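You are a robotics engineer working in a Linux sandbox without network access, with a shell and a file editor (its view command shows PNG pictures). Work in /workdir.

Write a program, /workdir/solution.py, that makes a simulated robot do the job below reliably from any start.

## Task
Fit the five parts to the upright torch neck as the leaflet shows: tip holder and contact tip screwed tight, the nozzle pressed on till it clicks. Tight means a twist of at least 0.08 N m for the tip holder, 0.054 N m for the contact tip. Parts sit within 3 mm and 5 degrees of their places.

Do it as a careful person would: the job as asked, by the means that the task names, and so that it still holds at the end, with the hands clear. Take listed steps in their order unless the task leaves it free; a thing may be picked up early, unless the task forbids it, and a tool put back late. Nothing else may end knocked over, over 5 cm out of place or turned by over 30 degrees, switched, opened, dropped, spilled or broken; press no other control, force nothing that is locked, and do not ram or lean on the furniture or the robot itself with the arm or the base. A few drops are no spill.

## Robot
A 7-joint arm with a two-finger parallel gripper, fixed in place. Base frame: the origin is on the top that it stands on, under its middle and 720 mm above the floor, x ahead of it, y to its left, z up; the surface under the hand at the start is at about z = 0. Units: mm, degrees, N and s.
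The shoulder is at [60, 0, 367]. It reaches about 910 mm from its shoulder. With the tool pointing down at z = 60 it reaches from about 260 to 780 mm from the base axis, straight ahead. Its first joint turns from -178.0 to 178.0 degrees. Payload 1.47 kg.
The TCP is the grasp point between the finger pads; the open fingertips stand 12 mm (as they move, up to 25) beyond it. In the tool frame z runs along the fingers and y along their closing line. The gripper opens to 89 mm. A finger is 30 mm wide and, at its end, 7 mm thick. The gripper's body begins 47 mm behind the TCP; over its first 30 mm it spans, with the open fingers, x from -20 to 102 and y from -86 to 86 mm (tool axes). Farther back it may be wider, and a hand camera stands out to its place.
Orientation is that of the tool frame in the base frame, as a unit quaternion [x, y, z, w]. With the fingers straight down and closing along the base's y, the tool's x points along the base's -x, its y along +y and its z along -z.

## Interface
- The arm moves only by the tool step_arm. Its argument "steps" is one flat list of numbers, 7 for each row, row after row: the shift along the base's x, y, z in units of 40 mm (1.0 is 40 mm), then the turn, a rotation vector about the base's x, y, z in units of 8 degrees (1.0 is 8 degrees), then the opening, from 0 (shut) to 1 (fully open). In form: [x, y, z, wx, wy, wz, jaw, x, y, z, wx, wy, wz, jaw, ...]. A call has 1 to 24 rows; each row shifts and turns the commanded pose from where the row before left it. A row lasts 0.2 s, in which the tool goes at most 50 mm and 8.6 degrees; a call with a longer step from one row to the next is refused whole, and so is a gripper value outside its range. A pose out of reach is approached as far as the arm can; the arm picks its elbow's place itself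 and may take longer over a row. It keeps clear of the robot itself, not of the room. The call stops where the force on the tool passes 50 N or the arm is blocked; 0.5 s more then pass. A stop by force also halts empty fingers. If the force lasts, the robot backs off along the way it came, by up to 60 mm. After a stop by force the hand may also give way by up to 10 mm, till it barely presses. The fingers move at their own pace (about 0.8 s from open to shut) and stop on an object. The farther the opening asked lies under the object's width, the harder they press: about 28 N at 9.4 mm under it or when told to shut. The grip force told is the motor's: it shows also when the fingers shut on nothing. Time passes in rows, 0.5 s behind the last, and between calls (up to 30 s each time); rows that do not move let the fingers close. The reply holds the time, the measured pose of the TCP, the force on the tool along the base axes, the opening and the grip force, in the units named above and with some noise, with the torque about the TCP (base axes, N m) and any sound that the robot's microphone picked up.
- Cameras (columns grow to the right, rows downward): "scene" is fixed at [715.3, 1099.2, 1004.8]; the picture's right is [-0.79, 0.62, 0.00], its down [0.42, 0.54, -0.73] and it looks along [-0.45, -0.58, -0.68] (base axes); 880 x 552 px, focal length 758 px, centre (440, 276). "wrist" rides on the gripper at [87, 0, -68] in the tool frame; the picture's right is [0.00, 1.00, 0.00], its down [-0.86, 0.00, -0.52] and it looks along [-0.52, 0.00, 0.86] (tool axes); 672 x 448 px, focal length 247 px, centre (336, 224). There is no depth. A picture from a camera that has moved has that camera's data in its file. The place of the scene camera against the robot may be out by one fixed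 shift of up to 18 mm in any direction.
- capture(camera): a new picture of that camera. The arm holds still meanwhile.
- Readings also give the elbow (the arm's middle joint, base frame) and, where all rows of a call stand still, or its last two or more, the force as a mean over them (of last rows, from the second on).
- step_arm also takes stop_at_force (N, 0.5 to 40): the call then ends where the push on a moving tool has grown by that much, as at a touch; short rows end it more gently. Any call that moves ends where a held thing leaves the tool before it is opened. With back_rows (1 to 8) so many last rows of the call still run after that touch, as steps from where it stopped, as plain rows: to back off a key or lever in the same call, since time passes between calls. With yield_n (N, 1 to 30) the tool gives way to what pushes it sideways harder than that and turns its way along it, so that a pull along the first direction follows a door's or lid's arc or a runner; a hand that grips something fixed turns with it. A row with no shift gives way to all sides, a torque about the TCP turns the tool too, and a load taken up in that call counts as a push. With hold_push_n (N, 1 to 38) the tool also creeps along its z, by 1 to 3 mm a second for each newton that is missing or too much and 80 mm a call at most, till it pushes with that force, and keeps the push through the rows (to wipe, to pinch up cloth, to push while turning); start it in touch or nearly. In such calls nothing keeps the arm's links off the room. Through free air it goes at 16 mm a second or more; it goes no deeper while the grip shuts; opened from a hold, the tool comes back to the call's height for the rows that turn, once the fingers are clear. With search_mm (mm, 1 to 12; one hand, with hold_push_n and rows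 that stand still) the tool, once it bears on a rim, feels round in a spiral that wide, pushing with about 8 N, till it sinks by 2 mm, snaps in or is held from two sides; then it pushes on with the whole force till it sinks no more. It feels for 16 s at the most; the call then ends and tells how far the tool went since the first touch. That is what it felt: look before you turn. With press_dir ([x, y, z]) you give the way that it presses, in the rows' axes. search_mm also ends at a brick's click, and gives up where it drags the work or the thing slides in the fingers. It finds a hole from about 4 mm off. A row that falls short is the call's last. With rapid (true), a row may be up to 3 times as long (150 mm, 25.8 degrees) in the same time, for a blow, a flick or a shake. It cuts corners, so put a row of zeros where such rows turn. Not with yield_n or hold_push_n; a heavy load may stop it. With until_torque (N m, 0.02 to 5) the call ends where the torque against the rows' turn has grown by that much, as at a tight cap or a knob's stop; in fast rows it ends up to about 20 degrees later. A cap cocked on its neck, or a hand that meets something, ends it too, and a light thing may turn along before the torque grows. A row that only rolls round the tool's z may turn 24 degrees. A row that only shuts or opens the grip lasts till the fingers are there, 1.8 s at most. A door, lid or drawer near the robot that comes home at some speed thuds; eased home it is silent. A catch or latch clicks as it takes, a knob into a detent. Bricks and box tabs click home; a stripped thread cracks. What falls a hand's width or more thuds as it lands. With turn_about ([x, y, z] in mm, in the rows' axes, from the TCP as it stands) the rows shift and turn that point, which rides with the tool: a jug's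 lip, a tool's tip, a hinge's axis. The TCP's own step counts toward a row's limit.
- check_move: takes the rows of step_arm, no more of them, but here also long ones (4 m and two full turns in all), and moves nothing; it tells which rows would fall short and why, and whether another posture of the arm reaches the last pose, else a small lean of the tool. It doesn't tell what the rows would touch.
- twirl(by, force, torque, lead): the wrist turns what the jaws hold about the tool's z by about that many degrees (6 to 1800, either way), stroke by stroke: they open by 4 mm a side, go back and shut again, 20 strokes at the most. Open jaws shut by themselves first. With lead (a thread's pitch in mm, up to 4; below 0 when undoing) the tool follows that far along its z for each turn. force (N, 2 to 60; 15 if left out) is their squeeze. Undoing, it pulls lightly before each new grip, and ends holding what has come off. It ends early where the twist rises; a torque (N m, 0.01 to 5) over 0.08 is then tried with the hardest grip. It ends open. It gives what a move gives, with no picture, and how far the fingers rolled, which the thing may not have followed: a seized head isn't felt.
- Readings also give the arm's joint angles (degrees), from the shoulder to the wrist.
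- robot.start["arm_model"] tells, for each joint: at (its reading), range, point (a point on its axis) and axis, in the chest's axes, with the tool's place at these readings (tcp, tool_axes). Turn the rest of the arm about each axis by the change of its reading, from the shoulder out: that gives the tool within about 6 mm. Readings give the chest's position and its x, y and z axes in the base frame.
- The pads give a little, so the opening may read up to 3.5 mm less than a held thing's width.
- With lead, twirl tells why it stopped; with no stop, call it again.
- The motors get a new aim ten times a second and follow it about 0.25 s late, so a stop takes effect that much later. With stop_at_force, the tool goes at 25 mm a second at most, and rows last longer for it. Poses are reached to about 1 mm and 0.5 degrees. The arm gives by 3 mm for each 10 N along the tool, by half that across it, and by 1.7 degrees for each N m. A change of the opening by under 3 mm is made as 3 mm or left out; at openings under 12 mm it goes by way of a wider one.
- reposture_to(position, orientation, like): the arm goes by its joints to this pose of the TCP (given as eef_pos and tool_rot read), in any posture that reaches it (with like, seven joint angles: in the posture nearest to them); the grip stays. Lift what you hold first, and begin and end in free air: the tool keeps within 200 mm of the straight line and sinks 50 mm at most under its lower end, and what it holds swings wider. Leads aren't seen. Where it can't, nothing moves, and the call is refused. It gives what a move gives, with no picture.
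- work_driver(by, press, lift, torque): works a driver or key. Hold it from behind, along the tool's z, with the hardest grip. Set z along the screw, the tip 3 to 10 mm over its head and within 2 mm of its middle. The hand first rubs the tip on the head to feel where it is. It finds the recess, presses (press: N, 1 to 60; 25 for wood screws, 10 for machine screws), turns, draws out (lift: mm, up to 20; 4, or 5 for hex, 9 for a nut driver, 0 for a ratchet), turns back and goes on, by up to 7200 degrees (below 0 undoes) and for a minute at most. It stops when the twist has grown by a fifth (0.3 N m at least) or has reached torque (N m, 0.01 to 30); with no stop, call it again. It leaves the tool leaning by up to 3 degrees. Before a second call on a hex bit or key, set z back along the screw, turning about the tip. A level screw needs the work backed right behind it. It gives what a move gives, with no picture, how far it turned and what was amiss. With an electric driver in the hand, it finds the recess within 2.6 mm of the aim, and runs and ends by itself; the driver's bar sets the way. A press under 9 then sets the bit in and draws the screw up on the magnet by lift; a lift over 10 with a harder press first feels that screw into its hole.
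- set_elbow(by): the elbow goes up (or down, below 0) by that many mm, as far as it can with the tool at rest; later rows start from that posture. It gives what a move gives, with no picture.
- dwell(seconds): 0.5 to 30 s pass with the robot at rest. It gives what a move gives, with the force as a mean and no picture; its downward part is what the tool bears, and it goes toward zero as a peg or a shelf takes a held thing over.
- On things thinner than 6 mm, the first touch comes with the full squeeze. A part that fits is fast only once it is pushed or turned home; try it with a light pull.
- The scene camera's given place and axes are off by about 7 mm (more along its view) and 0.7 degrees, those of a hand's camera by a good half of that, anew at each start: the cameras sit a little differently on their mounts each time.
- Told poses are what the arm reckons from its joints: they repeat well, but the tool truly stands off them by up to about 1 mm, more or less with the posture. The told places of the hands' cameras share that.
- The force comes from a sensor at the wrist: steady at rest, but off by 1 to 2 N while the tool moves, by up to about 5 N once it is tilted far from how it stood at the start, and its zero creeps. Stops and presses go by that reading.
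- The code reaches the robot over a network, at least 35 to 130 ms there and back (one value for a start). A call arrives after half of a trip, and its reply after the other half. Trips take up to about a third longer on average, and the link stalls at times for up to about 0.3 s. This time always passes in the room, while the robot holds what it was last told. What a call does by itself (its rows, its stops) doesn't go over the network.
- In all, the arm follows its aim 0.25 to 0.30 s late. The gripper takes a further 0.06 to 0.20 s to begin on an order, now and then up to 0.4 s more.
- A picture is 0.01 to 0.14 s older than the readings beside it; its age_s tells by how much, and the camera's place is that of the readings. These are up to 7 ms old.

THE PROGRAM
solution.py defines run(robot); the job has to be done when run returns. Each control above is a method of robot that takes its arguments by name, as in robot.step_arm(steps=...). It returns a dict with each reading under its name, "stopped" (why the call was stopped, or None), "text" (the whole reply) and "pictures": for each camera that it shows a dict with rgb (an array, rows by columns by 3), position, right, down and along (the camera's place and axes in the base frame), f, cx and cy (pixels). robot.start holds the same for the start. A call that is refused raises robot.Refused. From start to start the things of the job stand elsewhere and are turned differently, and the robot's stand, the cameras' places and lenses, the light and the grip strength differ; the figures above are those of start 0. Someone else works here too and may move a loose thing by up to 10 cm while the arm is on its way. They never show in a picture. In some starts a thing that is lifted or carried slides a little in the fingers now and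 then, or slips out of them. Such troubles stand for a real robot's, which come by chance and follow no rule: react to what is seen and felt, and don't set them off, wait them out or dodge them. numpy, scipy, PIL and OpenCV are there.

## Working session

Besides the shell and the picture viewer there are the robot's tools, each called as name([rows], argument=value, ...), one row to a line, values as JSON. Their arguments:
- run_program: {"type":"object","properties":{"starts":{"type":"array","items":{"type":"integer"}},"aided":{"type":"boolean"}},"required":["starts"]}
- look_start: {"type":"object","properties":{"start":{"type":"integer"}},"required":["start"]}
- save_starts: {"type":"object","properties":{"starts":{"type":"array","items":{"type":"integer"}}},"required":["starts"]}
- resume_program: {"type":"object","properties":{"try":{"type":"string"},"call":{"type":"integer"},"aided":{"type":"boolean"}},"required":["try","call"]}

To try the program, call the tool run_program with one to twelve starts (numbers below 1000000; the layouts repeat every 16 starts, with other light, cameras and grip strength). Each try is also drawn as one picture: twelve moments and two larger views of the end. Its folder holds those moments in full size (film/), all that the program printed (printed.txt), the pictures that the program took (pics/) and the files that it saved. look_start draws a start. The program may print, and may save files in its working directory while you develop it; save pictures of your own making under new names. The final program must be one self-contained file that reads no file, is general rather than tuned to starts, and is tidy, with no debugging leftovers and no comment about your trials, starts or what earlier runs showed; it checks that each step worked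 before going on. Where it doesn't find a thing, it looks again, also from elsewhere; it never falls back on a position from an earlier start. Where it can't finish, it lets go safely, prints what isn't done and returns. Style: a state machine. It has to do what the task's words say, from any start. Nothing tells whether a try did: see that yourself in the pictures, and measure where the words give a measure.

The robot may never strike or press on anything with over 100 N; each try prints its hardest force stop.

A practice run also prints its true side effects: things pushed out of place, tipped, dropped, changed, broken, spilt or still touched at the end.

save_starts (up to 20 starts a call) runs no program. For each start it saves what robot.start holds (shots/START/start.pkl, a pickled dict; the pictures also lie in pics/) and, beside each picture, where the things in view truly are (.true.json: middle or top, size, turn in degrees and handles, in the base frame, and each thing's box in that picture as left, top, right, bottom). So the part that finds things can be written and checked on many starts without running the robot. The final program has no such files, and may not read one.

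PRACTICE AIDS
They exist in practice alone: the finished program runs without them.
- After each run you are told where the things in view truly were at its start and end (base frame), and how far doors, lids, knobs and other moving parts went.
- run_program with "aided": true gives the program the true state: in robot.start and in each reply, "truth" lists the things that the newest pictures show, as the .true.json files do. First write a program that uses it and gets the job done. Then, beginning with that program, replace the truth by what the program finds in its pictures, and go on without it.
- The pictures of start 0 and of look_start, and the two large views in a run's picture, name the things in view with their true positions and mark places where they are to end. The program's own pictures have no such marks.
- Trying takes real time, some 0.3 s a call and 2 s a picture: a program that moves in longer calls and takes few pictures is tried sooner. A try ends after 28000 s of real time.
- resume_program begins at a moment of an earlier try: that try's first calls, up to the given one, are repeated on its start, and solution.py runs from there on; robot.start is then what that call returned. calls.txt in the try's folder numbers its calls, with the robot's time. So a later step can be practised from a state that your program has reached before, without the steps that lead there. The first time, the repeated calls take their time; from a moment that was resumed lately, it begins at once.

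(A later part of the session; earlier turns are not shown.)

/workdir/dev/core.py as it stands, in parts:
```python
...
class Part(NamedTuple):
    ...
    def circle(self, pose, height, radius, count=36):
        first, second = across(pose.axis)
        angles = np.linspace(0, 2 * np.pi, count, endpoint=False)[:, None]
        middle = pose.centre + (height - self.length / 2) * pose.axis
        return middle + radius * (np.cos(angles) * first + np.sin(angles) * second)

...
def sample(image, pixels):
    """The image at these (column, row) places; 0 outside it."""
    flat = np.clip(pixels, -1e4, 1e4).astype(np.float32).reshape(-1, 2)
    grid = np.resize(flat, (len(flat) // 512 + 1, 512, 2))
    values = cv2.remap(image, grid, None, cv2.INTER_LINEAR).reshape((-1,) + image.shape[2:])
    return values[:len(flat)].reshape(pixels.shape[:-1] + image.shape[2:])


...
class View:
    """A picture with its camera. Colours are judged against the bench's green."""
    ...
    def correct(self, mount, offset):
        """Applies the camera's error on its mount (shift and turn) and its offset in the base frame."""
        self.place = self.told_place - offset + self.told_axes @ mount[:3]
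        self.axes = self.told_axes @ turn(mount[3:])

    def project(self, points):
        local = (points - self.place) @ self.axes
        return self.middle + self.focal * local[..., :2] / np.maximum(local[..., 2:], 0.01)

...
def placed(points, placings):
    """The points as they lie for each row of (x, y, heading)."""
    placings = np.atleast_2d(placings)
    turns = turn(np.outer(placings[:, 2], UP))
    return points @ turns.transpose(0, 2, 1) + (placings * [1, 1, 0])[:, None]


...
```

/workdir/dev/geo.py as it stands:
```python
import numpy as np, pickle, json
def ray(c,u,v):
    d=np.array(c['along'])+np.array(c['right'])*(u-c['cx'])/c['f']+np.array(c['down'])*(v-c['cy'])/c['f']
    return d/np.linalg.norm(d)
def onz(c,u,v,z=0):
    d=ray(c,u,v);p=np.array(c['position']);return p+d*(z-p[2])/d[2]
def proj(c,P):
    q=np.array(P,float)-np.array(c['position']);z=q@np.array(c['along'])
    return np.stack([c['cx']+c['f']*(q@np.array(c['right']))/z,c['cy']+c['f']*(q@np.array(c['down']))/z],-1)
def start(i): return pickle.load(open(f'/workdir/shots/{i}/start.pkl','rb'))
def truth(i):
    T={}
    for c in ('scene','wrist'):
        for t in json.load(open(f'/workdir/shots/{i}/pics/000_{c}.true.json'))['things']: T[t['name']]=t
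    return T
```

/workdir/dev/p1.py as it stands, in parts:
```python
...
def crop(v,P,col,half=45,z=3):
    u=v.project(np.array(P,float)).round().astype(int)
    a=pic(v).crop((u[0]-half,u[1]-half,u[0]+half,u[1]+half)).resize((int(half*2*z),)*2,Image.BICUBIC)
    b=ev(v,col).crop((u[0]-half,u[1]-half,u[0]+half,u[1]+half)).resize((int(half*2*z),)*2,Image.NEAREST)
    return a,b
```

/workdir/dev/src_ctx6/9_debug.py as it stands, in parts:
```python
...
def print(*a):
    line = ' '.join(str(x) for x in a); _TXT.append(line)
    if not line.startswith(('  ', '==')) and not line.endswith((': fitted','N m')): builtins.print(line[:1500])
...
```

View /workdir/runs/040_start24/film.png

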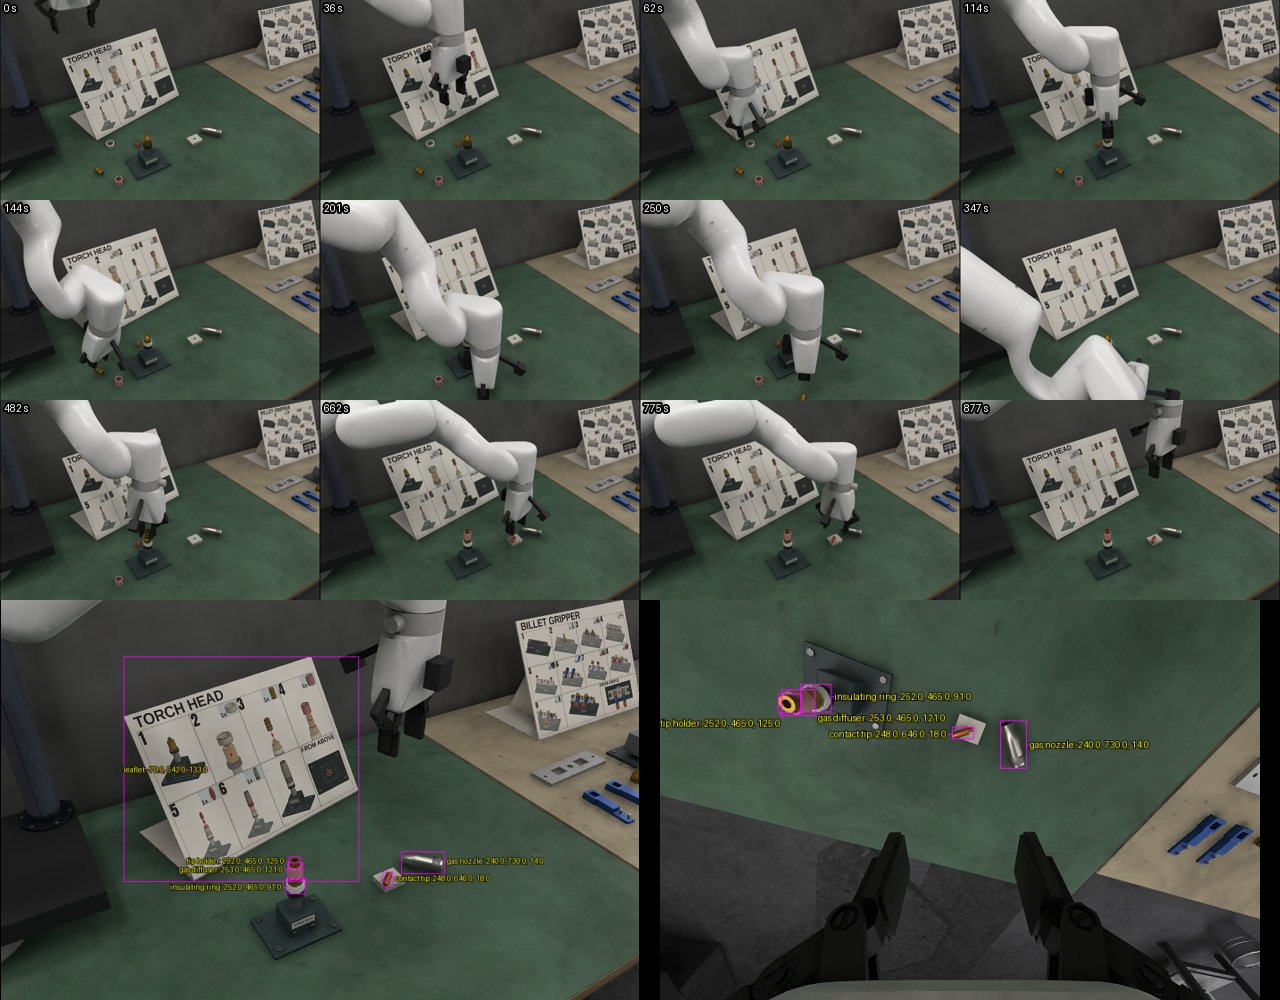

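```bash
cd /workdir/runs/040_start24; sed -n 590,660p debug.txt | cut -c1-230
```

```text
   [361] stepG t618.7 [155.6,478.5,28.0] F[0.3,-0.3,0.3] M0.0 w29.5 q[81,42,2,111,-26,40,-35]   TOUCH 
   [362] step t619.8 [155.5,478.3,28.8] F[0.4,-0.3,-0.3] M0.0 w29.5 q[81,42,2,111,-26,40,-35]    
   [363] step t621.4 [155.5,478.2,28.6] F[0.2,-0.2,-0.3] M0.0 w11.9 q[81,42,2,111,-26,40,-35]    
   [364] step t623.2 [156.0,478.5,73.4] F[0.3,-0.7,-0.3] M0.01 w11.9 q[80,35,4,113,-25,45,-37]    
== roll_over contact tip held P([ 0.65  0.   23.66] az-0.0 el-18.0) truth None
   choose Reach([332.35 570.61  23.19] z[-0.56  0.77 -0.31] o28 q[  45.   61.    0.   88.   89.   70. -148.]) 1.4s
   [365] step t628.5 [208.3,505.7,181.6] F[0.7,0.2,-0.4] M-0.02 w11.9 q[60,37,13,88,1,75,-64]    
   [366] step t631.4 [289.1,548.0,175.3] F[-0.8,0.5,0.5] M0.01 w11.9 q[32,49,25,87,37,67,-100]    
   [367] repo t632.7 [288.9,548.6,175.0] F[-1.4,1.5,0.4] M0.09 w11.9 q[50,46,-1,85,54,77,-108] like[49,46,1,85,53,76,-107]   
   [368] step t635.3 [329.4,568.6,78.5] F[-1.3,0.1,1.8] M-0.14 w0.0 q[40,60,8,89,80,65,-143]    ['heard: thud', 'stopped in row 10: the held thing left the tool; the commanded pose is']
contact tip: it slipped out of the fingers
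== recover contact tip held P([ 0.65  0.   23.66] az-0.0 el-18.0) truth None
   [369] step t636.5 [329.4,568.6,78.4] F[-1.5,0.2,1.7] M-0.14 w0.0 q[40,60,8,89,80,65,-143]    
   [370] step t637.6 [328.7,568.4,89.7] F[-1.7,0.2,1.6] M-0.17 w0.0 q[39,58,8,90,80,65,-143]    
== search contact tip held None truth None
   [371] step t639.4 [328.7,568.4,89.6] F[-1.8,0.4,1.3] M-0.17 w60.1 q[39,58,8,90,80,65,-143]    
   choose Reach([204.87 445.71 250.  ] z[ 0.  0. -1.] o60 q[  72.    5.   -0.  124.   -0.   51. -131.]) 0.0s
   [372] repo t640.6 [328.4,568.8,180.8] F[-1.2,0.3,1.5] M-0.11 w60.1 q[38,45,10,97,78,65,-136] like[39,45,8,97,78,66,-136]   
   [373] repo t642.9 [204.4,445.5,290.7] F[0.0,-0.3,-0.1] M-0.01 w60.1 q[65,2,7,121,0,57,-130] like[72,2,0,121,0,57,-131]   
   [374] repo t643.9 [204.5,445.9,249.7] F[-0.3,-0.2,0.1] M0.0 w60.1 q[65,5,7,124,-1,51,-130] like[72,5,0,124,0,51,-131]   
   [375] step t644.9 [204.5,446.0,250.2] F[-0.1,-0.1,0.3] M0.01 w60.1 q[65,5,7,124,-1,51,-130]    
   [376] picture 70
   choose Reach([231.73 511.12 250.  ] z[ 0. -0. -1.] o60 q[ 71.  18.   0. 108.  -0.  55. -41.]) 0.0s
   [377] repo t647.7 [232.0,511.1,249.5] F[-0.2,0.2,0.0] M0.0 w60.1 q[72,18,0,107,0,55,-41] like[71,18,0,108,0,55,-41]   
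   [378] step t648.7 [232.0,510.9,249.6] F[0.0,0.1,-0.1] M0.0 w60.5 q[72,18,0,108,0,55,-42]    
   [379] picture 71
   choose Reach([297.14 484.25 250.  ] z[-0. -0. -1.] o60 q[ 64.  18.  -0. 108.   0.  55.  41.]) 0.0s
   [380] repo t651.3 [297.2,484.4,250.1] F[-0.6,0.2,-0.2] M0.01 w60.5 q[63,18,1,108,0,55,41] like[64,18,0,108,0,55,41]   
   [381] step t652.4 [297.1,484.4,249.9] F[-0.4,0.2,-0.1] M0.0 w60.1 q[63,18,1,108,0,55,41]    
   [382] picture 72
   choose Reach([270.27 418.84 250.  ] z[-0.  0. -1.] o60 q[ 63.   5.  -0. 124.   0.  51. 131.]) 0.0s
   [383] repo t655.1 [270.0,418.7,249.9] F[0.1,-0.2,0.1] M0.0 w60.1 q[65,5,-1,124,0,50,131] like[63,5,0,124,0,51,131]   
   [384] step t656.1 [269.9,418.8,249.9] F[0.2,0.0,0.1] M0.0 w60.1 q[65,5,-1,124,0,50,131]    
   [385] picture 73
   candidates ((0.54 P([248.02 648.93   5.9 ] az135.0 el0.0))) 0.1s
== inspect contact tip held None truth None
   choose Reach([248.02 648.93  80.  ] z[-0.  0. -1.] o60 q[ 74.  60.   0.  67.  -0.  53. 134.]) 0.1s
   [386] repo t658.6 [248.1,650.0,80.5] F[0.3,0.2,-0.1] M0.0 w60.5 q[74,60,0,67,0,54,134] like[74,60,0,67,0,53,134]   
   [387] step t659.6 [248.0,649.5,80.1] F[-0.4,-0.3,0.2] M0.0 w60.1 q[74,60,0,67,0,53,134]    
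   [388] picture 74
   refine (P([242.79 652.2    5.9 ] az-53.0 el0.0) 0.41) 0.0s
   refine (P([243.91 651.23   5.9 ] az128.2 el0.0) 0.42) 0.0s
   identify (0.99 P([242.79 652.2    5.9 ] az-53.0 el0.0) 0.02) 0.1s
   choose Reach([242.79 652.2   80.  ] z[-0. -0. -1.] o60 q[74. 60.  0. 67.  0. 53. 54.]) 0.1s
   [389] repo t662.4 [242.6,652.2,79.9] F[0.0,-0.1,0.3] M0.0 w60.1 q[74,60,0,67,0,53,54] like[74,60,0,67,0,53,54]   
   [390] step t663.4 [242.6,652.3,80.2] F[-0.2,-0.1,-0.2] M0.01 w60.1 q[74,60,0,67,0,53,54]    
   [391] picture 75
   refine (P([249.1  643.65  16.5 ] az0.0 el90.0) 0.61) 0.0s
   refine (P([249.23 643.44  16.5 ] az0.0 el-90.0) 0.70) 0.0s
   identify (0.50 P([249.1  643.65  16.5 ] az0.0 el90.0) 1.82) 0.1s
   choose Reach([249.1  643.65  80.  ] z[ 0. -0. -1.] o60 q[ 74.  58.  -0.  70.   0.  52. -46.]) 0.1s
   [392] repo t666.7 [248.8,643.5,79.7] F[0.1,-0.2,0.1] M0.0 w60.1 q[72,58,2,70,-2,52,-45] like[74,58,0,70,0,52,-46]   
   [393] step t667.7 [248.8,643.6,79.9] F[0.0,-0.1,0.1] M0.0 w60.1 q[72,58,2,70,-2,52,-45]    
   [394] picture 76
   refine (P([249.1  643.61  16.5 ] az0.0 el90.0) 0.63) 0.0s
   refine (P([249.06 643.53  16.5 ] az0.0 el-90.0) 0.68) 0.0s
   identify (0.55 P([249.1  643.61  16.5 ] az0.0 el90.0) 0.90) 0.2s
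   choose Reach([249.1  643.61  80.  ] z[ 0.  0. -1.] o60 q[  74.   58.    0.   70.   -0.   52. -126.]) 0.1s
   [395] repo t670.6 [249.0,643.4,79.9] F[-0.4,0.2,0.3] M0.0 w60.1 q[72,58,3,70,-3,52,-125] like[74,58,0,70,0,52,-126]   
   [396] step t671.6 [249.0,643.5,80.1] F[-0.1,0.1,0.2] M0.0 w60.1 q[72,58,3,70,-3,52,-125]    
   [397] picture 77
   refine (P([242.35 652.55  16.5 ] az0.0 el90.0) 0.74) 0.0s
   refine (P([242.81 652.63  16.5 ] az0.0 el-90.0) 0.75) 0.0s
   identify (0.43 P([242.35 652.55  16.5 ] az0.0 el90.0) 0.15) 0.2s
== inspect contact tip held None truth None
contact tip: not found
== search contact tip held None truth None
   choose Reach([217.33 428.02 250.  ] z[ 0.  0. -1.] o60 q[  70.    3.   -0.  127.   -0.   50. -158.]) 0.0s
   [398] repo t674.0 [217.2,427.6,249.7] F[-0.2,-0.4,0.1] M0.0 w60.1 q[66,3,4,127,0,50,-158] like[70,3,0,127,0,50,-158]   
   [399] step t675.0 [217.4,428.1,250.1] F[-0.1,0.2,0.2] M0.01 w60.1 q[66,3,4,127,0,50,-158]    
   [400] picture 78
```

```bash
cd /workdir/runs/040_start31; grep -n "^contact tip" debug.txt | head -6; n=$(grep -n "fingers met" debug.txt | head -1 | cut -d: -f1); sed -n "$((n-62)),$((n+3))p" debug.txt | cut -c1-230
```

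```text
687:contact tip: it slipped out of the fingers
785:contact tip: it slipped out of the fingers
841:contact tip: it slipped out of the fingers
901:contact tip: the fingers met something on the way down
976:contact tip: the fingers met something on the way down
1053:contact tip: the fingers met something on the way down
   choose Reach([566.08 331.37  22.94] z[ 0.83 -0.46 -0.31] o28 q[ 53.  58.  -0.  94. -88.  70. 151.]) 1.2s
   [512] step t862.1 [407.3,346.4,72.3] F[0.1,-0.4,-0.4] M0.01 w0.0 q[68,45,-16,100,-13,60,56]    ['stopped in row 10: the held thing left the tool; the commanded pose is']
contact tip: it slipped out of the fingers
== recover contact tip held P([ 1.08 -0.   24.16] az0.0 el-18.1) truth None
   [513] step t863.3 [407.1,346.3,72.2] F[0.3,-0.2,-0.2] M-0.01 w0.0 q[68,45,-16,100,-13,60,56]    
   [514] step t864.3 [407.3,346.4,89.7] F[0.2,-0.2,0.0] M-0.02 w0.0 q[68,43,-16,100,-14,62,55]    
== search contact tip held None truth None
   [515] step t866.1 [407.2,346.3,89.4] F[0.2,-0.3,-0.2] M-0.01 w59.9 q[68,43,-16,100,-14,62,55]    
   choose Reach([424.88 203.   250.  ] z[ 0.  0. -1.] o60 q[ 29.  -4.   0. 135.   0.  49. 130.]) 0.0s
   [516] repo t867.2 [407.4,346.2,180.0] F[-0.3,-0.2,-0.1] M0.03 w59.9 q[69,32,-17,100,-15,71,53] like[69,33,-16,100,-15,72,53]   
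   [517] repo t869.5 [424.3,203.0,250.1] F[0.3,-0.4,-0.3] M0.01 w59.9 q[35,-4,-5,135,-1,49,131] like[29,-4,0,135,0,49,130]   
   [518] step t870.5 [424.4,203.3,250.0] F[0.2,-0.5,-0.4] M0.01 w59.9 q[35,-4,-5,135,-1,49,131]    
   [519] picture 93
   choose Reach([483.54 242.48 250.  ] z[-0.  0. -1.] o60 q[ 30.   9.   0. 120.   0.  52.  41.]) 0.0s
   [520] repo t873.1 [483.2,242.6,250.4] F[0.8,-0.5,-0.1] M0.0 w59.9 q[32,8,-2,120,1,52,40] like[30,9,0,120,0,52,41]   
   [521] step t874.1 [483.1,242.4,250.5] F[0.5,-0.4,-0.4] M0.0 w59.9 q[32,8,-2,120,1,52,40]    
   [522] picture 94
   choose Reach([444.05 301.14 250.  ] z[-0. -0. -1.] o60 q[ 38.   9.   0. 120.  -0.  52. -41.]) 0.0s
   [523] repo t876.7 [443.6,301.0,250.1] F[0.2,-0.4,-0.4] M0.0 w59.9 q[35,9,3,120,-1,52,-40] like[38,9,0,120,0,52,-41]   
   [524] step t877.7 [443.8,300.9,250.1] F[0.4,-0.5,-0.4] M0.01 w59.9 q[35,9,3,120,-1,52,-40]    
   [525] picture 95
   choose Reach([385.39 261.66 250.  ] z[ 0. -0. -1.] o60 q[  39.   -4.   -0.  135.   -0.   49. -130.]) 0.0s
   [526] repo t880.3 [385.2,261.7,250.3] F[0.6,-0.4,-0.3] M0.01 w59.9 q[33,-4,6,135,0,49,-131] like[39,-4,0,135,0,49,-130]   
   [527] step t881.3 [385.3,261.6,250.0] F[0.5,-0.2,-0.2] M0.01 w59.9 q[33,-4,6,135,0,49,-130]    
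   [528] picture 96
   candidates ((0.92 P([415.53 306.09   5.9 ] az15.0 el0.0))) 0.2s
== inspect contact tip held None truth None
   choose Reach([377.94 319.78  80.  ] z[ 0. -0. -1.] o60 q[  45.   25.   -0.  132.   -0.   23. -115.]) 0.0s
   [529] repo t883.0 [377.9,319.5,120.2] F[0.2,-0.5,-0.2] M0.02 w59.9 q[44,18,1,132,0,30,-115] like[45,18,0,133,0,29,-115]   
   [530] repo t884.0 [378.5,320.1,80.0] F[0.5,-0.2,-0.2] M0.02 w59.9 q[44,25,1,132,-1,23,-114] like[45,25,0,132,0,23,-115]   
   [531] step t885.0 [378.3,319.7,80.3] F[0.4,-0.4,-0.1] M0.01 w59.9 q[44,25,1,132,-1,23,-114]    
   [532] picture 97
   refine (P([414.57 305.92   5.9 ] az21.4 el0.0) 0.21) 0.0s
   refine (P([415.03 306.05   5.9 ] az-158.4 el0.0) 0.25) 0.0s
   identify (0.96 P([414.57 305.92   5.9 ] az21.4 el0.0) 0.78) 0.1s
   choose Reach([407.63 345.31  80.  ] z[ 0. -0. -1.] o60 q[ 45.  29.  -0. 124.  -0.  27. -55.]) 0.0s
   [533] repo t887.3 [407.7,345.9,80.1] F[0.1,-0.6,-0.4] M0.01 w59.9 q[44,29,1,123,-1,27,-54] like[45,29,0,124,0,27,-55]   
   [534] step t888.3 [407.6,345.7,80.1] F[0.1,-0.8,-0.2] M0.01 w59.9 q[44,29,1,124,-1,27,-54]    
   [535] picture 98
   refine (P([414.84 306.09   5.9 ] az21.4 el0.0) 0.33) 0.0s
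   refine (P([415.23 306.22   5.9 ] az-158.8 el0.0) 0.39) 0.0s
   identify (0.97 P([414.84 306.09   5.9 ] az21.4 el0.0) 1.25) 0.3s
== take contact tip held None truth None
   choose None 0.0s
   choose None 0.0s
   choose None 0.0s
   choose None 0.0s
   choose None 0.0s
   choose None 0.0s
   choose None 0.0s
   choose None 0.0s
   choose None 0.0s
   choose Reach([414.87 306.01  28.63] z[ 0.09 -0.24 -0.97] o40 q[ 44.  30.   1. 122. -24.  37. -46.]) 0.0s
   [536] repo t890.3 [414.9,305.8,79.2] F[0.3,-0.4,-0.1] M0.01 w59.9 q[43,30,2,122,-25,37,-46] like[44,30,1,122,-24,37,-46]   
   [537] step t891.3 [415.1,306.1,79.1] F[0.1,-0.3,-0.2] M0.01 w59.9 q[43,30,2,122,-25,37,-46]    
   [538] step t892.9 [415.1,306.1,79.0] F[0.4,-0.4,-0.3] M0.0 w40.0 q[43,30,2,122,-25,37,-46]    
   [539] picture 99
   refine (P([415.84 306.54   5.9 ] az21.2 el0.0) 0.33) 0.0s
   [540] step t894.1 [415.4,306.7,78.9] F[0.5,-0.2,-0.2] M0.0 w40.0 q[43,30,2,122,-24,37,-46]    
   [541] stepG t898.3 [416.0,306.0,35.6] F[0.3,-0.5,-0.2] M0.0 w40.0 q[44,36,0,120,-27,32,-43]    
   [542] stepG t900.0 [416.1,306.3,32.8] F[0.4,0.0,0.4] M0.01 w40.0 q[44,37,0,120,-27,32,-43]   TOUCH 
   [543] stepG t901.3 [416.1,306.3,32.8] F[0.4,0.0,0.0] M0.0 w40.0 q[44,37,0,120,-27,32,-43]   TOUCH 
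contact tip: the fingers met something on the way down
== recover contact tip held None truth None
   [544] step t902.5 [416.2,306.4,32.8] F[0.4,0.1,0.0] M-0.02 w40.0 q[44,37,0,120,-27,32,-43]    
   [545] step t903.7 [415.5,306.3,89.9] F[0.4,-0.5,-0.3] M0.01 w40.0 q[42,28,3,122,-24,38,-46]    
```

View /workdir/runs/040_start31/film.png

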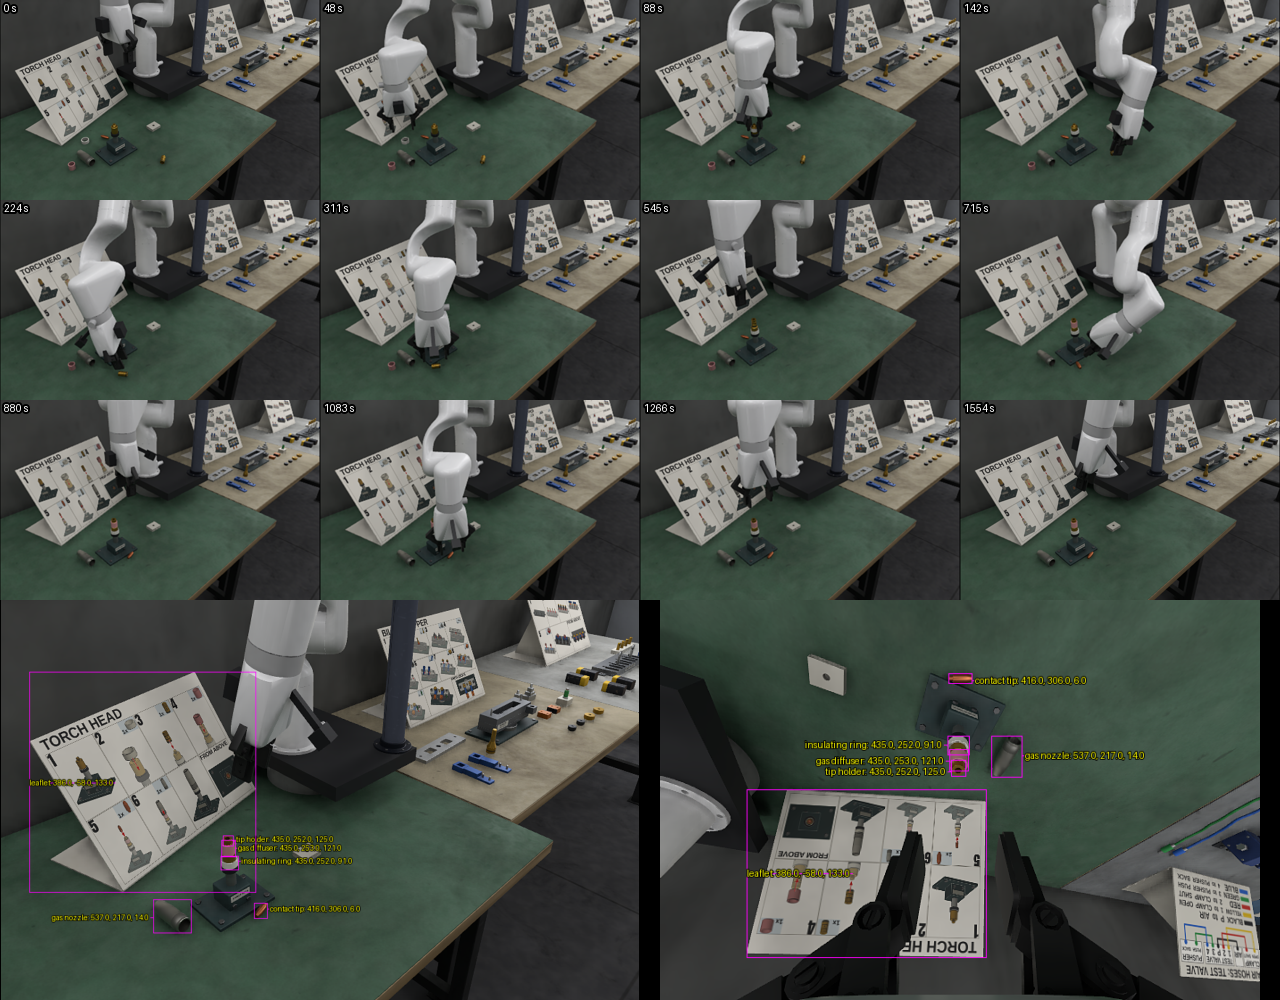

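```bash
cd /workdir/runs/040_start31; ls pics/*.png | sed -n 97,101p; grep -n -A3 "TOUCH" debug.txt | grep -B1 "fingers met" | grep TOUCH | cut -c1-150; grep "choose Reach" debug.txt | grep " o40 " | cut -c1-150; python - <<'EOF'
from PIL import Image
import glob
f=sorted(glob.glob('pics/*_wrist.png'))
print(len(f), f[96:100])
EOF
```

```text
pics/487_wrist.png
pics/494_wrist.png
pics/513_wrist.png
pics/517_wrist.png
pics/521_wrist.png
900:   [543] stepG t901.3 [416.1,306.3,32.8] F[0.4,0.0,0.0] M0.0 w40.0 q[44,37,0,120,-27,32,-43]   TOUCH 
975:   [581] stepG t959.2 [416.0,306.7,32.5] F[0.0,-0.4,0.4] M0.01 w40.0 q[46,61,7,77,156,-51,135]   TOUCH 
1052:   [621] stepG t1015.8 [415.3,306.6,32.7] F[0.2,-0.5,0.6] M0.03 w40.0 q[44,37,1,120,-27,33,-43]   TOUCH 
1112:   [652] stepG t1058.2 [415.7,307.1,32.7] F[0.4,-0.2,0.5] M0.0 w40.0 q[44,37,0,120,-27,32,-43]   TOUCH 
1187:   [690] stepG t1115.3 [416.3,306.9,32.5] F[-0.1,-0.7,0.5] M0.02 w40.0 q[46,61,7,78,155,-51,135]   TOUCH 
1247:   [721] stepG t1156.2 [415.8,306.9,32.7] F[0.0,-0.8,0.6] M0.03 w40.0 q[44,37,0,120,-27,32,-43]   TOUCH 
1322:   [759] stepG t1213.2 [415.7,307.3,32.5] F[0.3,-0.5,0.8] M0.02 w40.0 q[45,61,8,78,154,-52,137]   TOUCH 
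1382:   [790] stepG t1254.5 [416.4,306.6,32.8] F[0.0,-0.2,0.6] M0.0 w40.0 q[44,37,0,120,-27,32,-43]   TOUCH 
1457:   [828] stepG t1312.1 [415.4,306.8,32.6] F[0.0,-0.6,0.8] M0.01 w40.0 q[46,62,7,77,155,-52,135]   TOUCH 
1517:   [859] stepG t1353.8 [415.7,306.6,32.6] F[-0.3,-0.5,1.2] M0.01 w40.0 q[44,37,0,120,-26,32,-43]   TOUCH 
1592:   [897] stepG t1411.1 [415.9,307.0,32.6] F[-0.2,-0.5,0.8] M0.01 w40.0 q[46,62,7,77,155,-52,135]   TOUCH 
1652:   [928] stepG t1452.5 [415.7,306.4,32.5] F[-0.3,-0.5,0.5] M0.02 w40.0 q[44,37,0,120,-27,32,-43]   TOUCH 
1727:   [966] stepG t1509.9 [415.7,306.5,32.6] F[-0.2,-0.6,0.3] M0.03 w40.0 q[46,61,7,78,155,-51,135]   TOUCH 
1787:   [997] stepG t1551.9 [416.0,306.2,32.7] F[0.1,-0.8,0.3] M0.01 w40.0 q[44,37,1,120,-27,32,-43]   TOUCH 
   choose Reach([587.74 217.72  28.  ] z[-0. -0. -1.] o40 q[ 22.  41.  -0. 103.   0.  36.  15.]) 0.0s
   choose Reach([414.87 306.01  28.63] z[ 0.09 -0.24 -0.97] o40 q[ 44.  30.   1. 122. -24.  37. -46.]) 0.0s
   choose Reach([414.97 305.6   28.63] z[ 0.1  -0.24 -0.97] o40 q[ 49.  55.   0.  80. 163. -53. 129.]) 0.0s
   choose Reach([415.15 305.69  28.63] z[ 0.1  -0.24 -0.97] o40 q[ 44.  30.   1. 122. -24.  37. -47.]) 0.0s
   choose Reach([415.24 306.41  28.63] z[ 0.09 -0.24 -0.97] o40 q[ 44.  30.   1. 122. -24.  37. -46.]) 0.0s
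   choose Reach([415.31 305.8   28.63] z[ 0.09 -0.24 -0.97] o40 q[ 49.  55.   0.  80. 163. -53. 129.]) 0.0s
   choose Reach([415.13 306.19  28.63] z[ 0.09 -0.24 -0.97] o40 q[ 44.  30.   1. 122. -24.  37. -46.]) 0.0s
   choose Reach([415.11 305.91  28.63] z[ 0.1  -0.24 -0.97] o40 q[ 49.  55.   0.  80. 163. -53. 129.]) 0.0s
   choose Reach([415.11 306.04  28.63] z[ 0.09 -0.24 -0.97] o40 q[ 44.  30.   1. 122. -24.  37. -46.]) 0.0s
   choose Reach([415.11 305.74  28.63] z[ 0.1  -0.24 -0.97] o40 q[ 49.  55.   0.  80. 163. -53. 129.]) 0.0s
   choose Reach([415.1  306.2   28.63] z[ 0.09 -0.24 -0.97] o40 q[ 44.  30.   1. 122. -24.  37. -46.]) 0.0s
   choose Reach([415.12 305.79  28.63] z[ 0.1  -0.24 -0.97] o40 q[ 49.  55.   0.  80. 163. -53. 129.]) 0.0s
   choose Reach([415.11 305.99  28.63] z[ 0.09 -0.24 -0.97] o40 q[ 44.  30.   1. 122. -24.  37. -46.]) 0.0s
   choose Reach([414.99 305.74  28.63] z[ 0.1  -0.24 -0.97] o40 q[ 49.  55.   0.  80. 163. -53. 129.]) 0.0s
   choose Reach([415.06 305.99  28.63] z[ 0.09 -0.24 -0.97] o40 q[ 44.  30.   1. 122. -24.  37. -46.]) 0.0s
204 ['pics/513_wrist.png', 'pics/517_wrist.png', 'pics/521_wrist.png', 'pics/535_wrist.png']
```

```bash
cd /workdir/runs/040_start31; ls pics/*.png | sed -n 100,106p; python - <<'EOF'
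from PIL import Image
import glob,re
f=sorted(glob.glob('pics/*_wrist.png'),key=lambda s:int(re.findall(r'(\d+)_wrist',s)[0]))
f=[x for x in f]
# the capture count includes 'scene' captures
allf=sorted(glob.glob('pics/*.png'),key=lambda s:int(re.findall(r'pics/(\d+)_',s)[0]))
print([ (i,x) for i,x in enumerate(allf) if 94<=i<=101])
ims=[Image.open(x).crop((186,60,486,330)).resize((600,540),Image.LANCZOS) for x in allf[96:100]]
W=Image.new('RGB',(1200,1080))
for i,im in enumerate(ims): W.paste(im,((i%2)*600,(i//2)*540))
W.save('/tmp/a.png')
EOF
```

```text
pics/517_wrist.png
pics/521_wrist.png
pics/535_wrist.png
pics/538_wrist.png
pics/541_wrist.png
pics/544_wrist.png
pics/548_wrist.png
[(94, 'pics/570_wrist.png'), (95, 'pics/573_wrist.png'), (96, 'pics/576_wrist.png'), (97, 'pics/580_wrist.png'), (98, 'pics/584_wrist.png'), (99, 'pics/587_wrist.png'), (100, 'pics/591_wrist.png'), (101, 'pics/602_wrist.png')]
```

View /tmp/a.png

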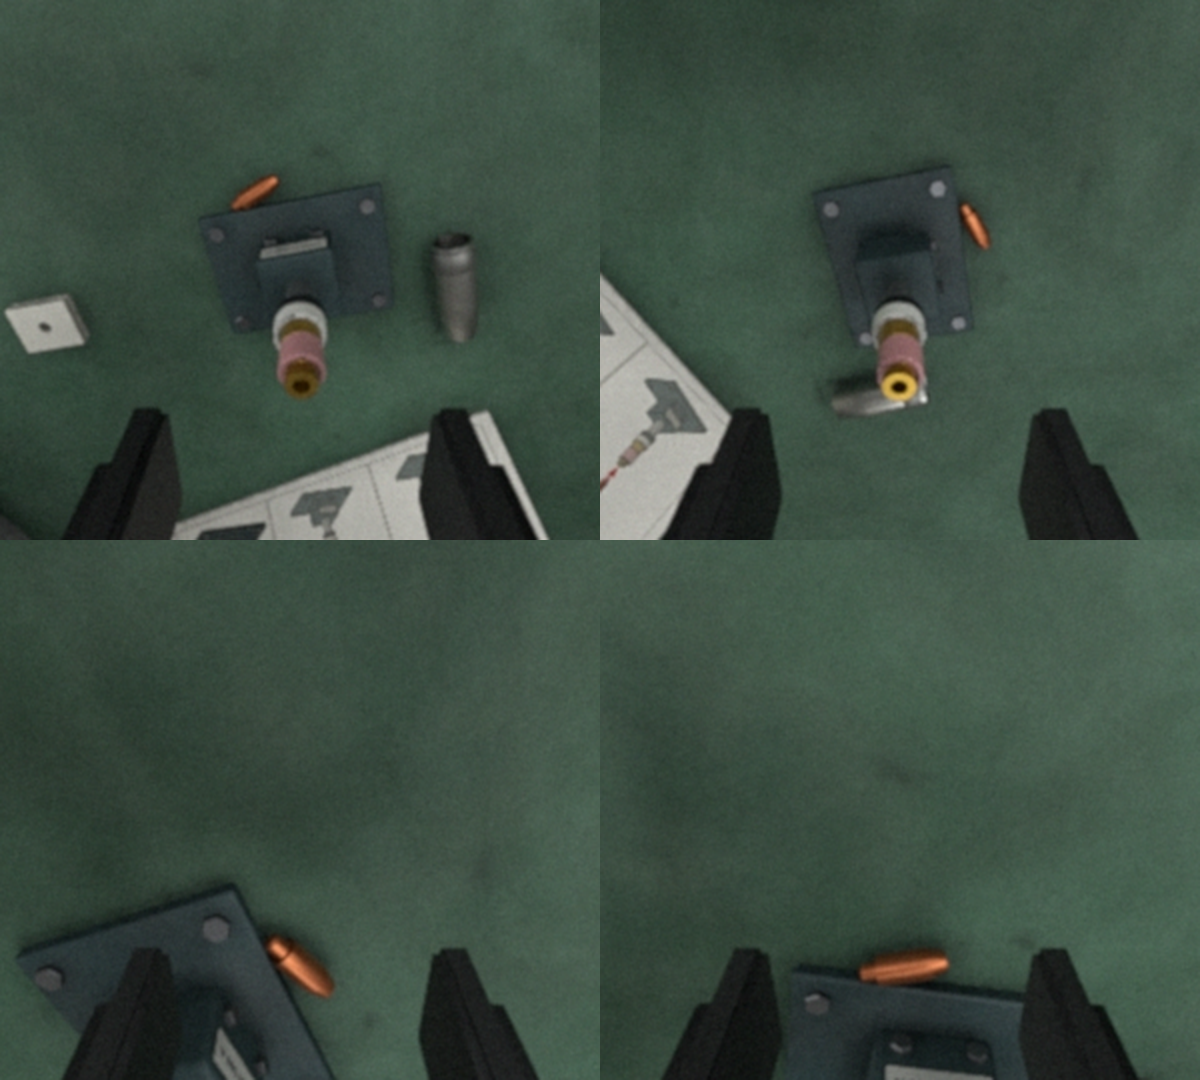

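```bash
cd /workdir/dev; ls; grep -E "fit_plate|calibrate|END" ../runs/040_start31/debug.txt; python - <<'EOF'
import pickle, json, numpy as np, cv2
from core import *
from PIL import Image
run='../runs/040_start31/'
print(open(run+'pics/587_wrist.json').read()[:600])
EOF
```

```text
build.sh
c0.py
core.py
e8.py
e9.py
ed.py
ev1.py
ev2.py
ev3.py
ev4.py
ev5.py
exp_common.py
expbase.py
expn.py
faults.py
fs.py
geo.py
hb.py
hb2.py
held.py
hi.py
k0.py
k1.py
lay0.pkl
lay1.pkl
lay10.pkl
lay11.pkl
lay12.pkl
lay13.pkl
lay14.pkl
lay15.pkl
lay2.pkl
lay3.pkl
lay4.pkl
lay5.pkl
lay6.pkl
lay7.pkl
lay8.pkl
lay9.pkl
lg.py
lib0.py
lib1.py
losses.py
lr.py
m1.py
m16.py
m2.py
miss.py
mock.py
mont.py
moved.py
nz.py
p1.py
p2.py
seenchk.py
show.sh
slidechk.py
slides.py
slides2.py
src
src_ctx6
src_v1
src_v2
summ.py
t1.py
t2.py
t3.py
t4.py
t5.py
t6.py
tt.py
u1.py
u2.py
u3.py
u4.py
u5.py
v1.py
v2.py
vis1.py
   fit_plate [435.82 250.61  -0.25] 0.0s
   calibrate [-0.16 -2.    0.39  0.09  0.09 -0.03] 2.8s
   fit_plate [434.22 252.32   1.  ] 0.0s
  END [434.47 252.07   0.  ] [-0.16 -2.    0.39  0.09  0.09 -0.03] [ 1.48 -1.61 -0.  ] cpu 69 left ['contact tip', 'gas nozzle']
{"position": [393.7, 429.6, 147.9], "right": [0.9847, 0.1741, -0.0032], "down": [0.1506, -0.8423, 0.5174], "along": [0.0875, -0.51, -0.8558], "f": 247.1, "cx": 336.0, "cy": 224.0, "age_s": 0.029}
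```

```bash
cd /workdir; ls shots | head -50; cat dev/faults.py; ls runs | sed 's/_.*//' | sort | uniq -c | tail -12
```

```text
0
1
10
11
12
13
14
15
2
3
4
5
6
7
8
9

_done=set()
def _fault(name, key, when, after=False):
    fn=getattr(Job,name)
    def g(self,*a,**k):
        if after: r=fn(self,*a,**k)
        if key not in _done and when(self):
            _done.add(key)
            if key=='quit': self.setbacks=99
            raise Setback('TEST '+key)
        return r if after else fn(self,*a,**k)
    g.__name__=name;setattr(Job,name,g)
if MODE==1:
    _fault('slip_on','ring held over torch',lambda j:j.part is RING)
    _fault('screw','holder held on thread',lambda j:j.part is HOLDER)
    _fault('check_height','holder tight',lambda j:j.part is HOLDER)
    _fault('release','diffuser released',lambda j:j.part is DIFFUSER,True)
    _fault('check_height','tip tight',lambda j:j.part is TIP)
    _fault('slip_on','nozzle held over torch',lambda j:j.part is NOZZLE)
    _fault('press','nozzle engaged',lambda j:j.part is NOZZLE)
    _fault('check_height','nozzle clicked',lambda j:j.part is NOZZLE)
else:
    _fault('slip_on','quit',lambda j:j.part is HOLDER)
      1 029
      1 030
      6 031
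      1 032
      1 033
      1 034
      4 035
      1 036
      8 037
      2 038
      1 039
      8 040
```

```bash
cd /workdir/dev; cat mock.py | head -80; cat > ortho.py <<'EOF'
import pickle, json, numpy as np, cv2, sys
from core import *
from PIL import Image
def load(run,n):
    d=json.load(open(f'{run}/pics/{n}_wrist.json')); d['rgb']=np.array(Image.open(f'{run}/pics/{n}_wrist.png').convert('RGB'))
    return View(d)
if __name__=='__main__':
    run='../runs/040_start31'
    mount=np.array([-0.16,-2.,0.39,0.09,0.09,-0.03]); off=np.array([1.48,-1.61,0]); plate=np.array([434.22,252.32,1.0])
    ims=[]
    for z in (6,9,12):
      row=[]
      for n in (584,587,591):
        v=load(run,n); v.correct(mount,off)
        t=np.arange(-80,80,0.4)
        g=np.stack(np.meshgrid(t,t,[z]),-1)[:,:,0]
        w=placed(g.reshape(-1,3),plate)[0].reshape(g.shape)
        im=np.clip(sample(v.rgb,v.project(w))*2,0,255).astype(np.uint8).copy()
        P=lambda x,y:(int((x+80)/0.4),int((y+80)/0.4))
        cv2.rectangle(im,P(-60,-45),P(60,45),(255,255,0),1)
        for sx in (-1,1):
            for sy in (-1,1): cv2.circle(im,P(48*sx,33*sy),int(5/0.4),(255,0,0),1)
        row.append(im)
      ims.append(np.hstack(row))
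    Image.fromarray(np.vstack(ims)).save('/tmp/a.png')
EOF
python ortho.py
```

```text
"""Planning-only mock: truth geometry, kinematic arm."""
import sys,time,pickle,os;sys.path.insert(0,'/workdir/dev')
from core import *
import core
from geo import start,truth
np.set_printoptions(precision=1,suppress=True,linewidth=200)
def layout(i):
    f=f'/workdir/dev/lay{i}.pkl'
    if os.path.exists(f): return pickle.load(open(f,'rb'))
    s=start(i);v=View(s['pictures']['scene']);neck=spot_neck(v)[1];plate=fit_plate([v],neck);neck=at_height(plate,0)
    L=fit_leaflet([v],neck);T=truth(i)
    if 'leaflet' in T:
        c=np.array(T['leaflet']['centre']);h=T['leaflet']['yaw']+90
        if level(h)@(neck-c)<0:h+=180
        L=np.array([c[0],c[1],h])
    r=(neck,plate,L,T,{k:s[k] for k in s if k!='pictures'});pickle.dump(r,open(f,'wb'));return r
class Bot:
    class Refused(Exception):pass
    def __init__(s,st): s.start=st;s.q=np.array(st['joint angles'],float);s.w=89.;p,f=forward(s.q[None]);s.p,s.R=p[0,7],f[0,7];s.t=0
    def rep(s,stopped=None): return dict(eef_pos=s.p,tool_rot=Rotation.from_matrix(s.R).as_quat(),grip_width=s.w,stopped=stopped,text='',**{'joint angles':s.q})
    def step_arm(s,steps,**k):
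        for r in np.reshape(steps,(-1,7)):
            s.p=s.p+r[:3]*40;s.R=turn(r[3:6]*8)@s.R;s.w=r[6]*89 if r[6] else s.w
            if r[:6].any():
                q,ok=inverse(s.p[None],s.R[None],s.q[None]);s.q=q[0]
                if not ok[0] or abs(s.q[6])>175: return s.rep(f'IK {s.p} {s.q}')
        return s.rep()
    def reposture_to(s,position,orientation,like):
        s.p=np.array(position);s.R=Rotation.from_quat(orientation).as_matrix();s.q=np.array(like);return s.rep()
class Mock(Job):
    def setup(s,i,rng=None,verbose=False):
        neck,plate,L,T,_=layout(i);r=s.room;r.neck,r.plate,r.leaflet=neck,plate,L;s.calibrated=True;s.v=verbose;s.hist=[]
        s.true={p.name:Pose(np.array(T[p.name]['centre'],float),UP if T[p.name]['tilt']==0 else level(T[p.name]['yaw']-90)) for p in PARTS}
        front=unit((neck-SHOULDER)*[1,1,0]) if L is None else level(L[2])
        if rng is not None:
            for p in PARTS:
                for _ in range(50):
                    o=s.true[p.name];c=o.centre+rng.uniform(0,100)*level(rng.uniform(0,360))*(rng.random()<.5)
                    n=Pose(c,o.axis if not o.lying else level(rng.uniform(0,360)))
                    pts=np.concatenate(p.solids(n,8));pts=np.r_[pts,[n.centre]]
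                    if r.distance(pts).min()>6 and np.linalg.norm((c-SHOULDER)[:2])<770 and all(np.linalg.norm(c-s.true[x.name].centre)>(p.length+x.length)/2+15 for x in PARTS if x is not p):
                        s.true[p.name]=n;break
        s.paint()
    def paint(s):
        r=s.room;r.forget_loose_things();r.filled[:]=False
        r.filled[:,0:4,0:4]=True
        if not hasattr(s,'far'): s.far=(np.linalg.norm(r.cells-r.neck,axis=2)>400)|(r.distance(r.cells+2*UP)<0)
        r.filled[:,s.far]=True
        for p in s.to_fit:
            o=s.true[p.name]
            for k in np.linspace(-p.length/2+p.radius*.7,p.length/2-p.radius*.7,15) if o.lying else [0]:
                m=np.linalg.norm((r.cells-o.centre-k*o.axis)[...,:2],axis=2)<p.radius+3
                for l,(h,_) in zip(r.filled,r.LAYERS):
                    if h<2*o.centre[2]+4:l[m]=True
        r.fields=None
    def look(s): return None
    def note(s,*a):
        s.hist.append(a[0])
        if s.v:print('   ',*a)
    def search(s):
        s.room.filled=None;n=len(s.tour(s.room.neck,250,50,lambda:0));s.paint()
        if n<4:s.note(f'tour{n}')
        s.leads=[s.true[s.part.name]];return s.inspect
    def inspect(s):
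        s.paint();s.arm.jaws(s.LOOK_OPENING);pose=s.true[s.part.name];reach=s.viewpoint(pose)
        if reach is None: raise Setback('no viewpoint')
        s.planner.travel(reach);s.arm.line(reach.position);s.pose=pose;s.room.leave_out(s.part,pose);return s.take
    def grasp(s,reach):
        s.planner.travel(reach);s.arm.jaws(reach.opening);s.arm.line(reach.position);s.robot.w=2*s.part.radius;s.arm.jaws(0.)
        s.held=in_hand(s.pose,s.arm.position,s.arm.rotation);s.planner.load=np.concatenate(s.part.solids(s.held,8))
        s.note('g','tilt',round(np.degrees(np.arccos(min(1,-reach.rotation[2,2])))),reach.position,reach.opening,s.arm.joints.round(),s.held);s.arm.rise(reach.approach)
    def set_down(s,options):
        part=s.part;reach=s.planner.choose(options,2*part.radius+16,approach=45,need=6)
        if reach is None: raise Setback('no place')
        s.planner.travel(reach);s.arm.line(reach.position);s.true[part.name]=in_room(s.held,s.arm.position,s.arm.rotation)
        s.note('up' if s.true[part.name].upright else 'aside',s.true[part.name],s.arm.joints.round());s.let_go(reach.opening);s.arm.rise(45+part.length/2);return s.inspect
    def slip_on(s):
        part=s.part;s.arm.line(s.over_torch(s.arm.aim_rotation,part.seat));s.back_off();s.note('OK|',s.arm.joints.round())
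        s.room.torch_top=max(s.room.torch_top,part.home+part.length);s.to_fit.pop(0);s.moves=0;return s.search if s.to_fit else None
    def give_up(s): raise Setback('gave up')
```

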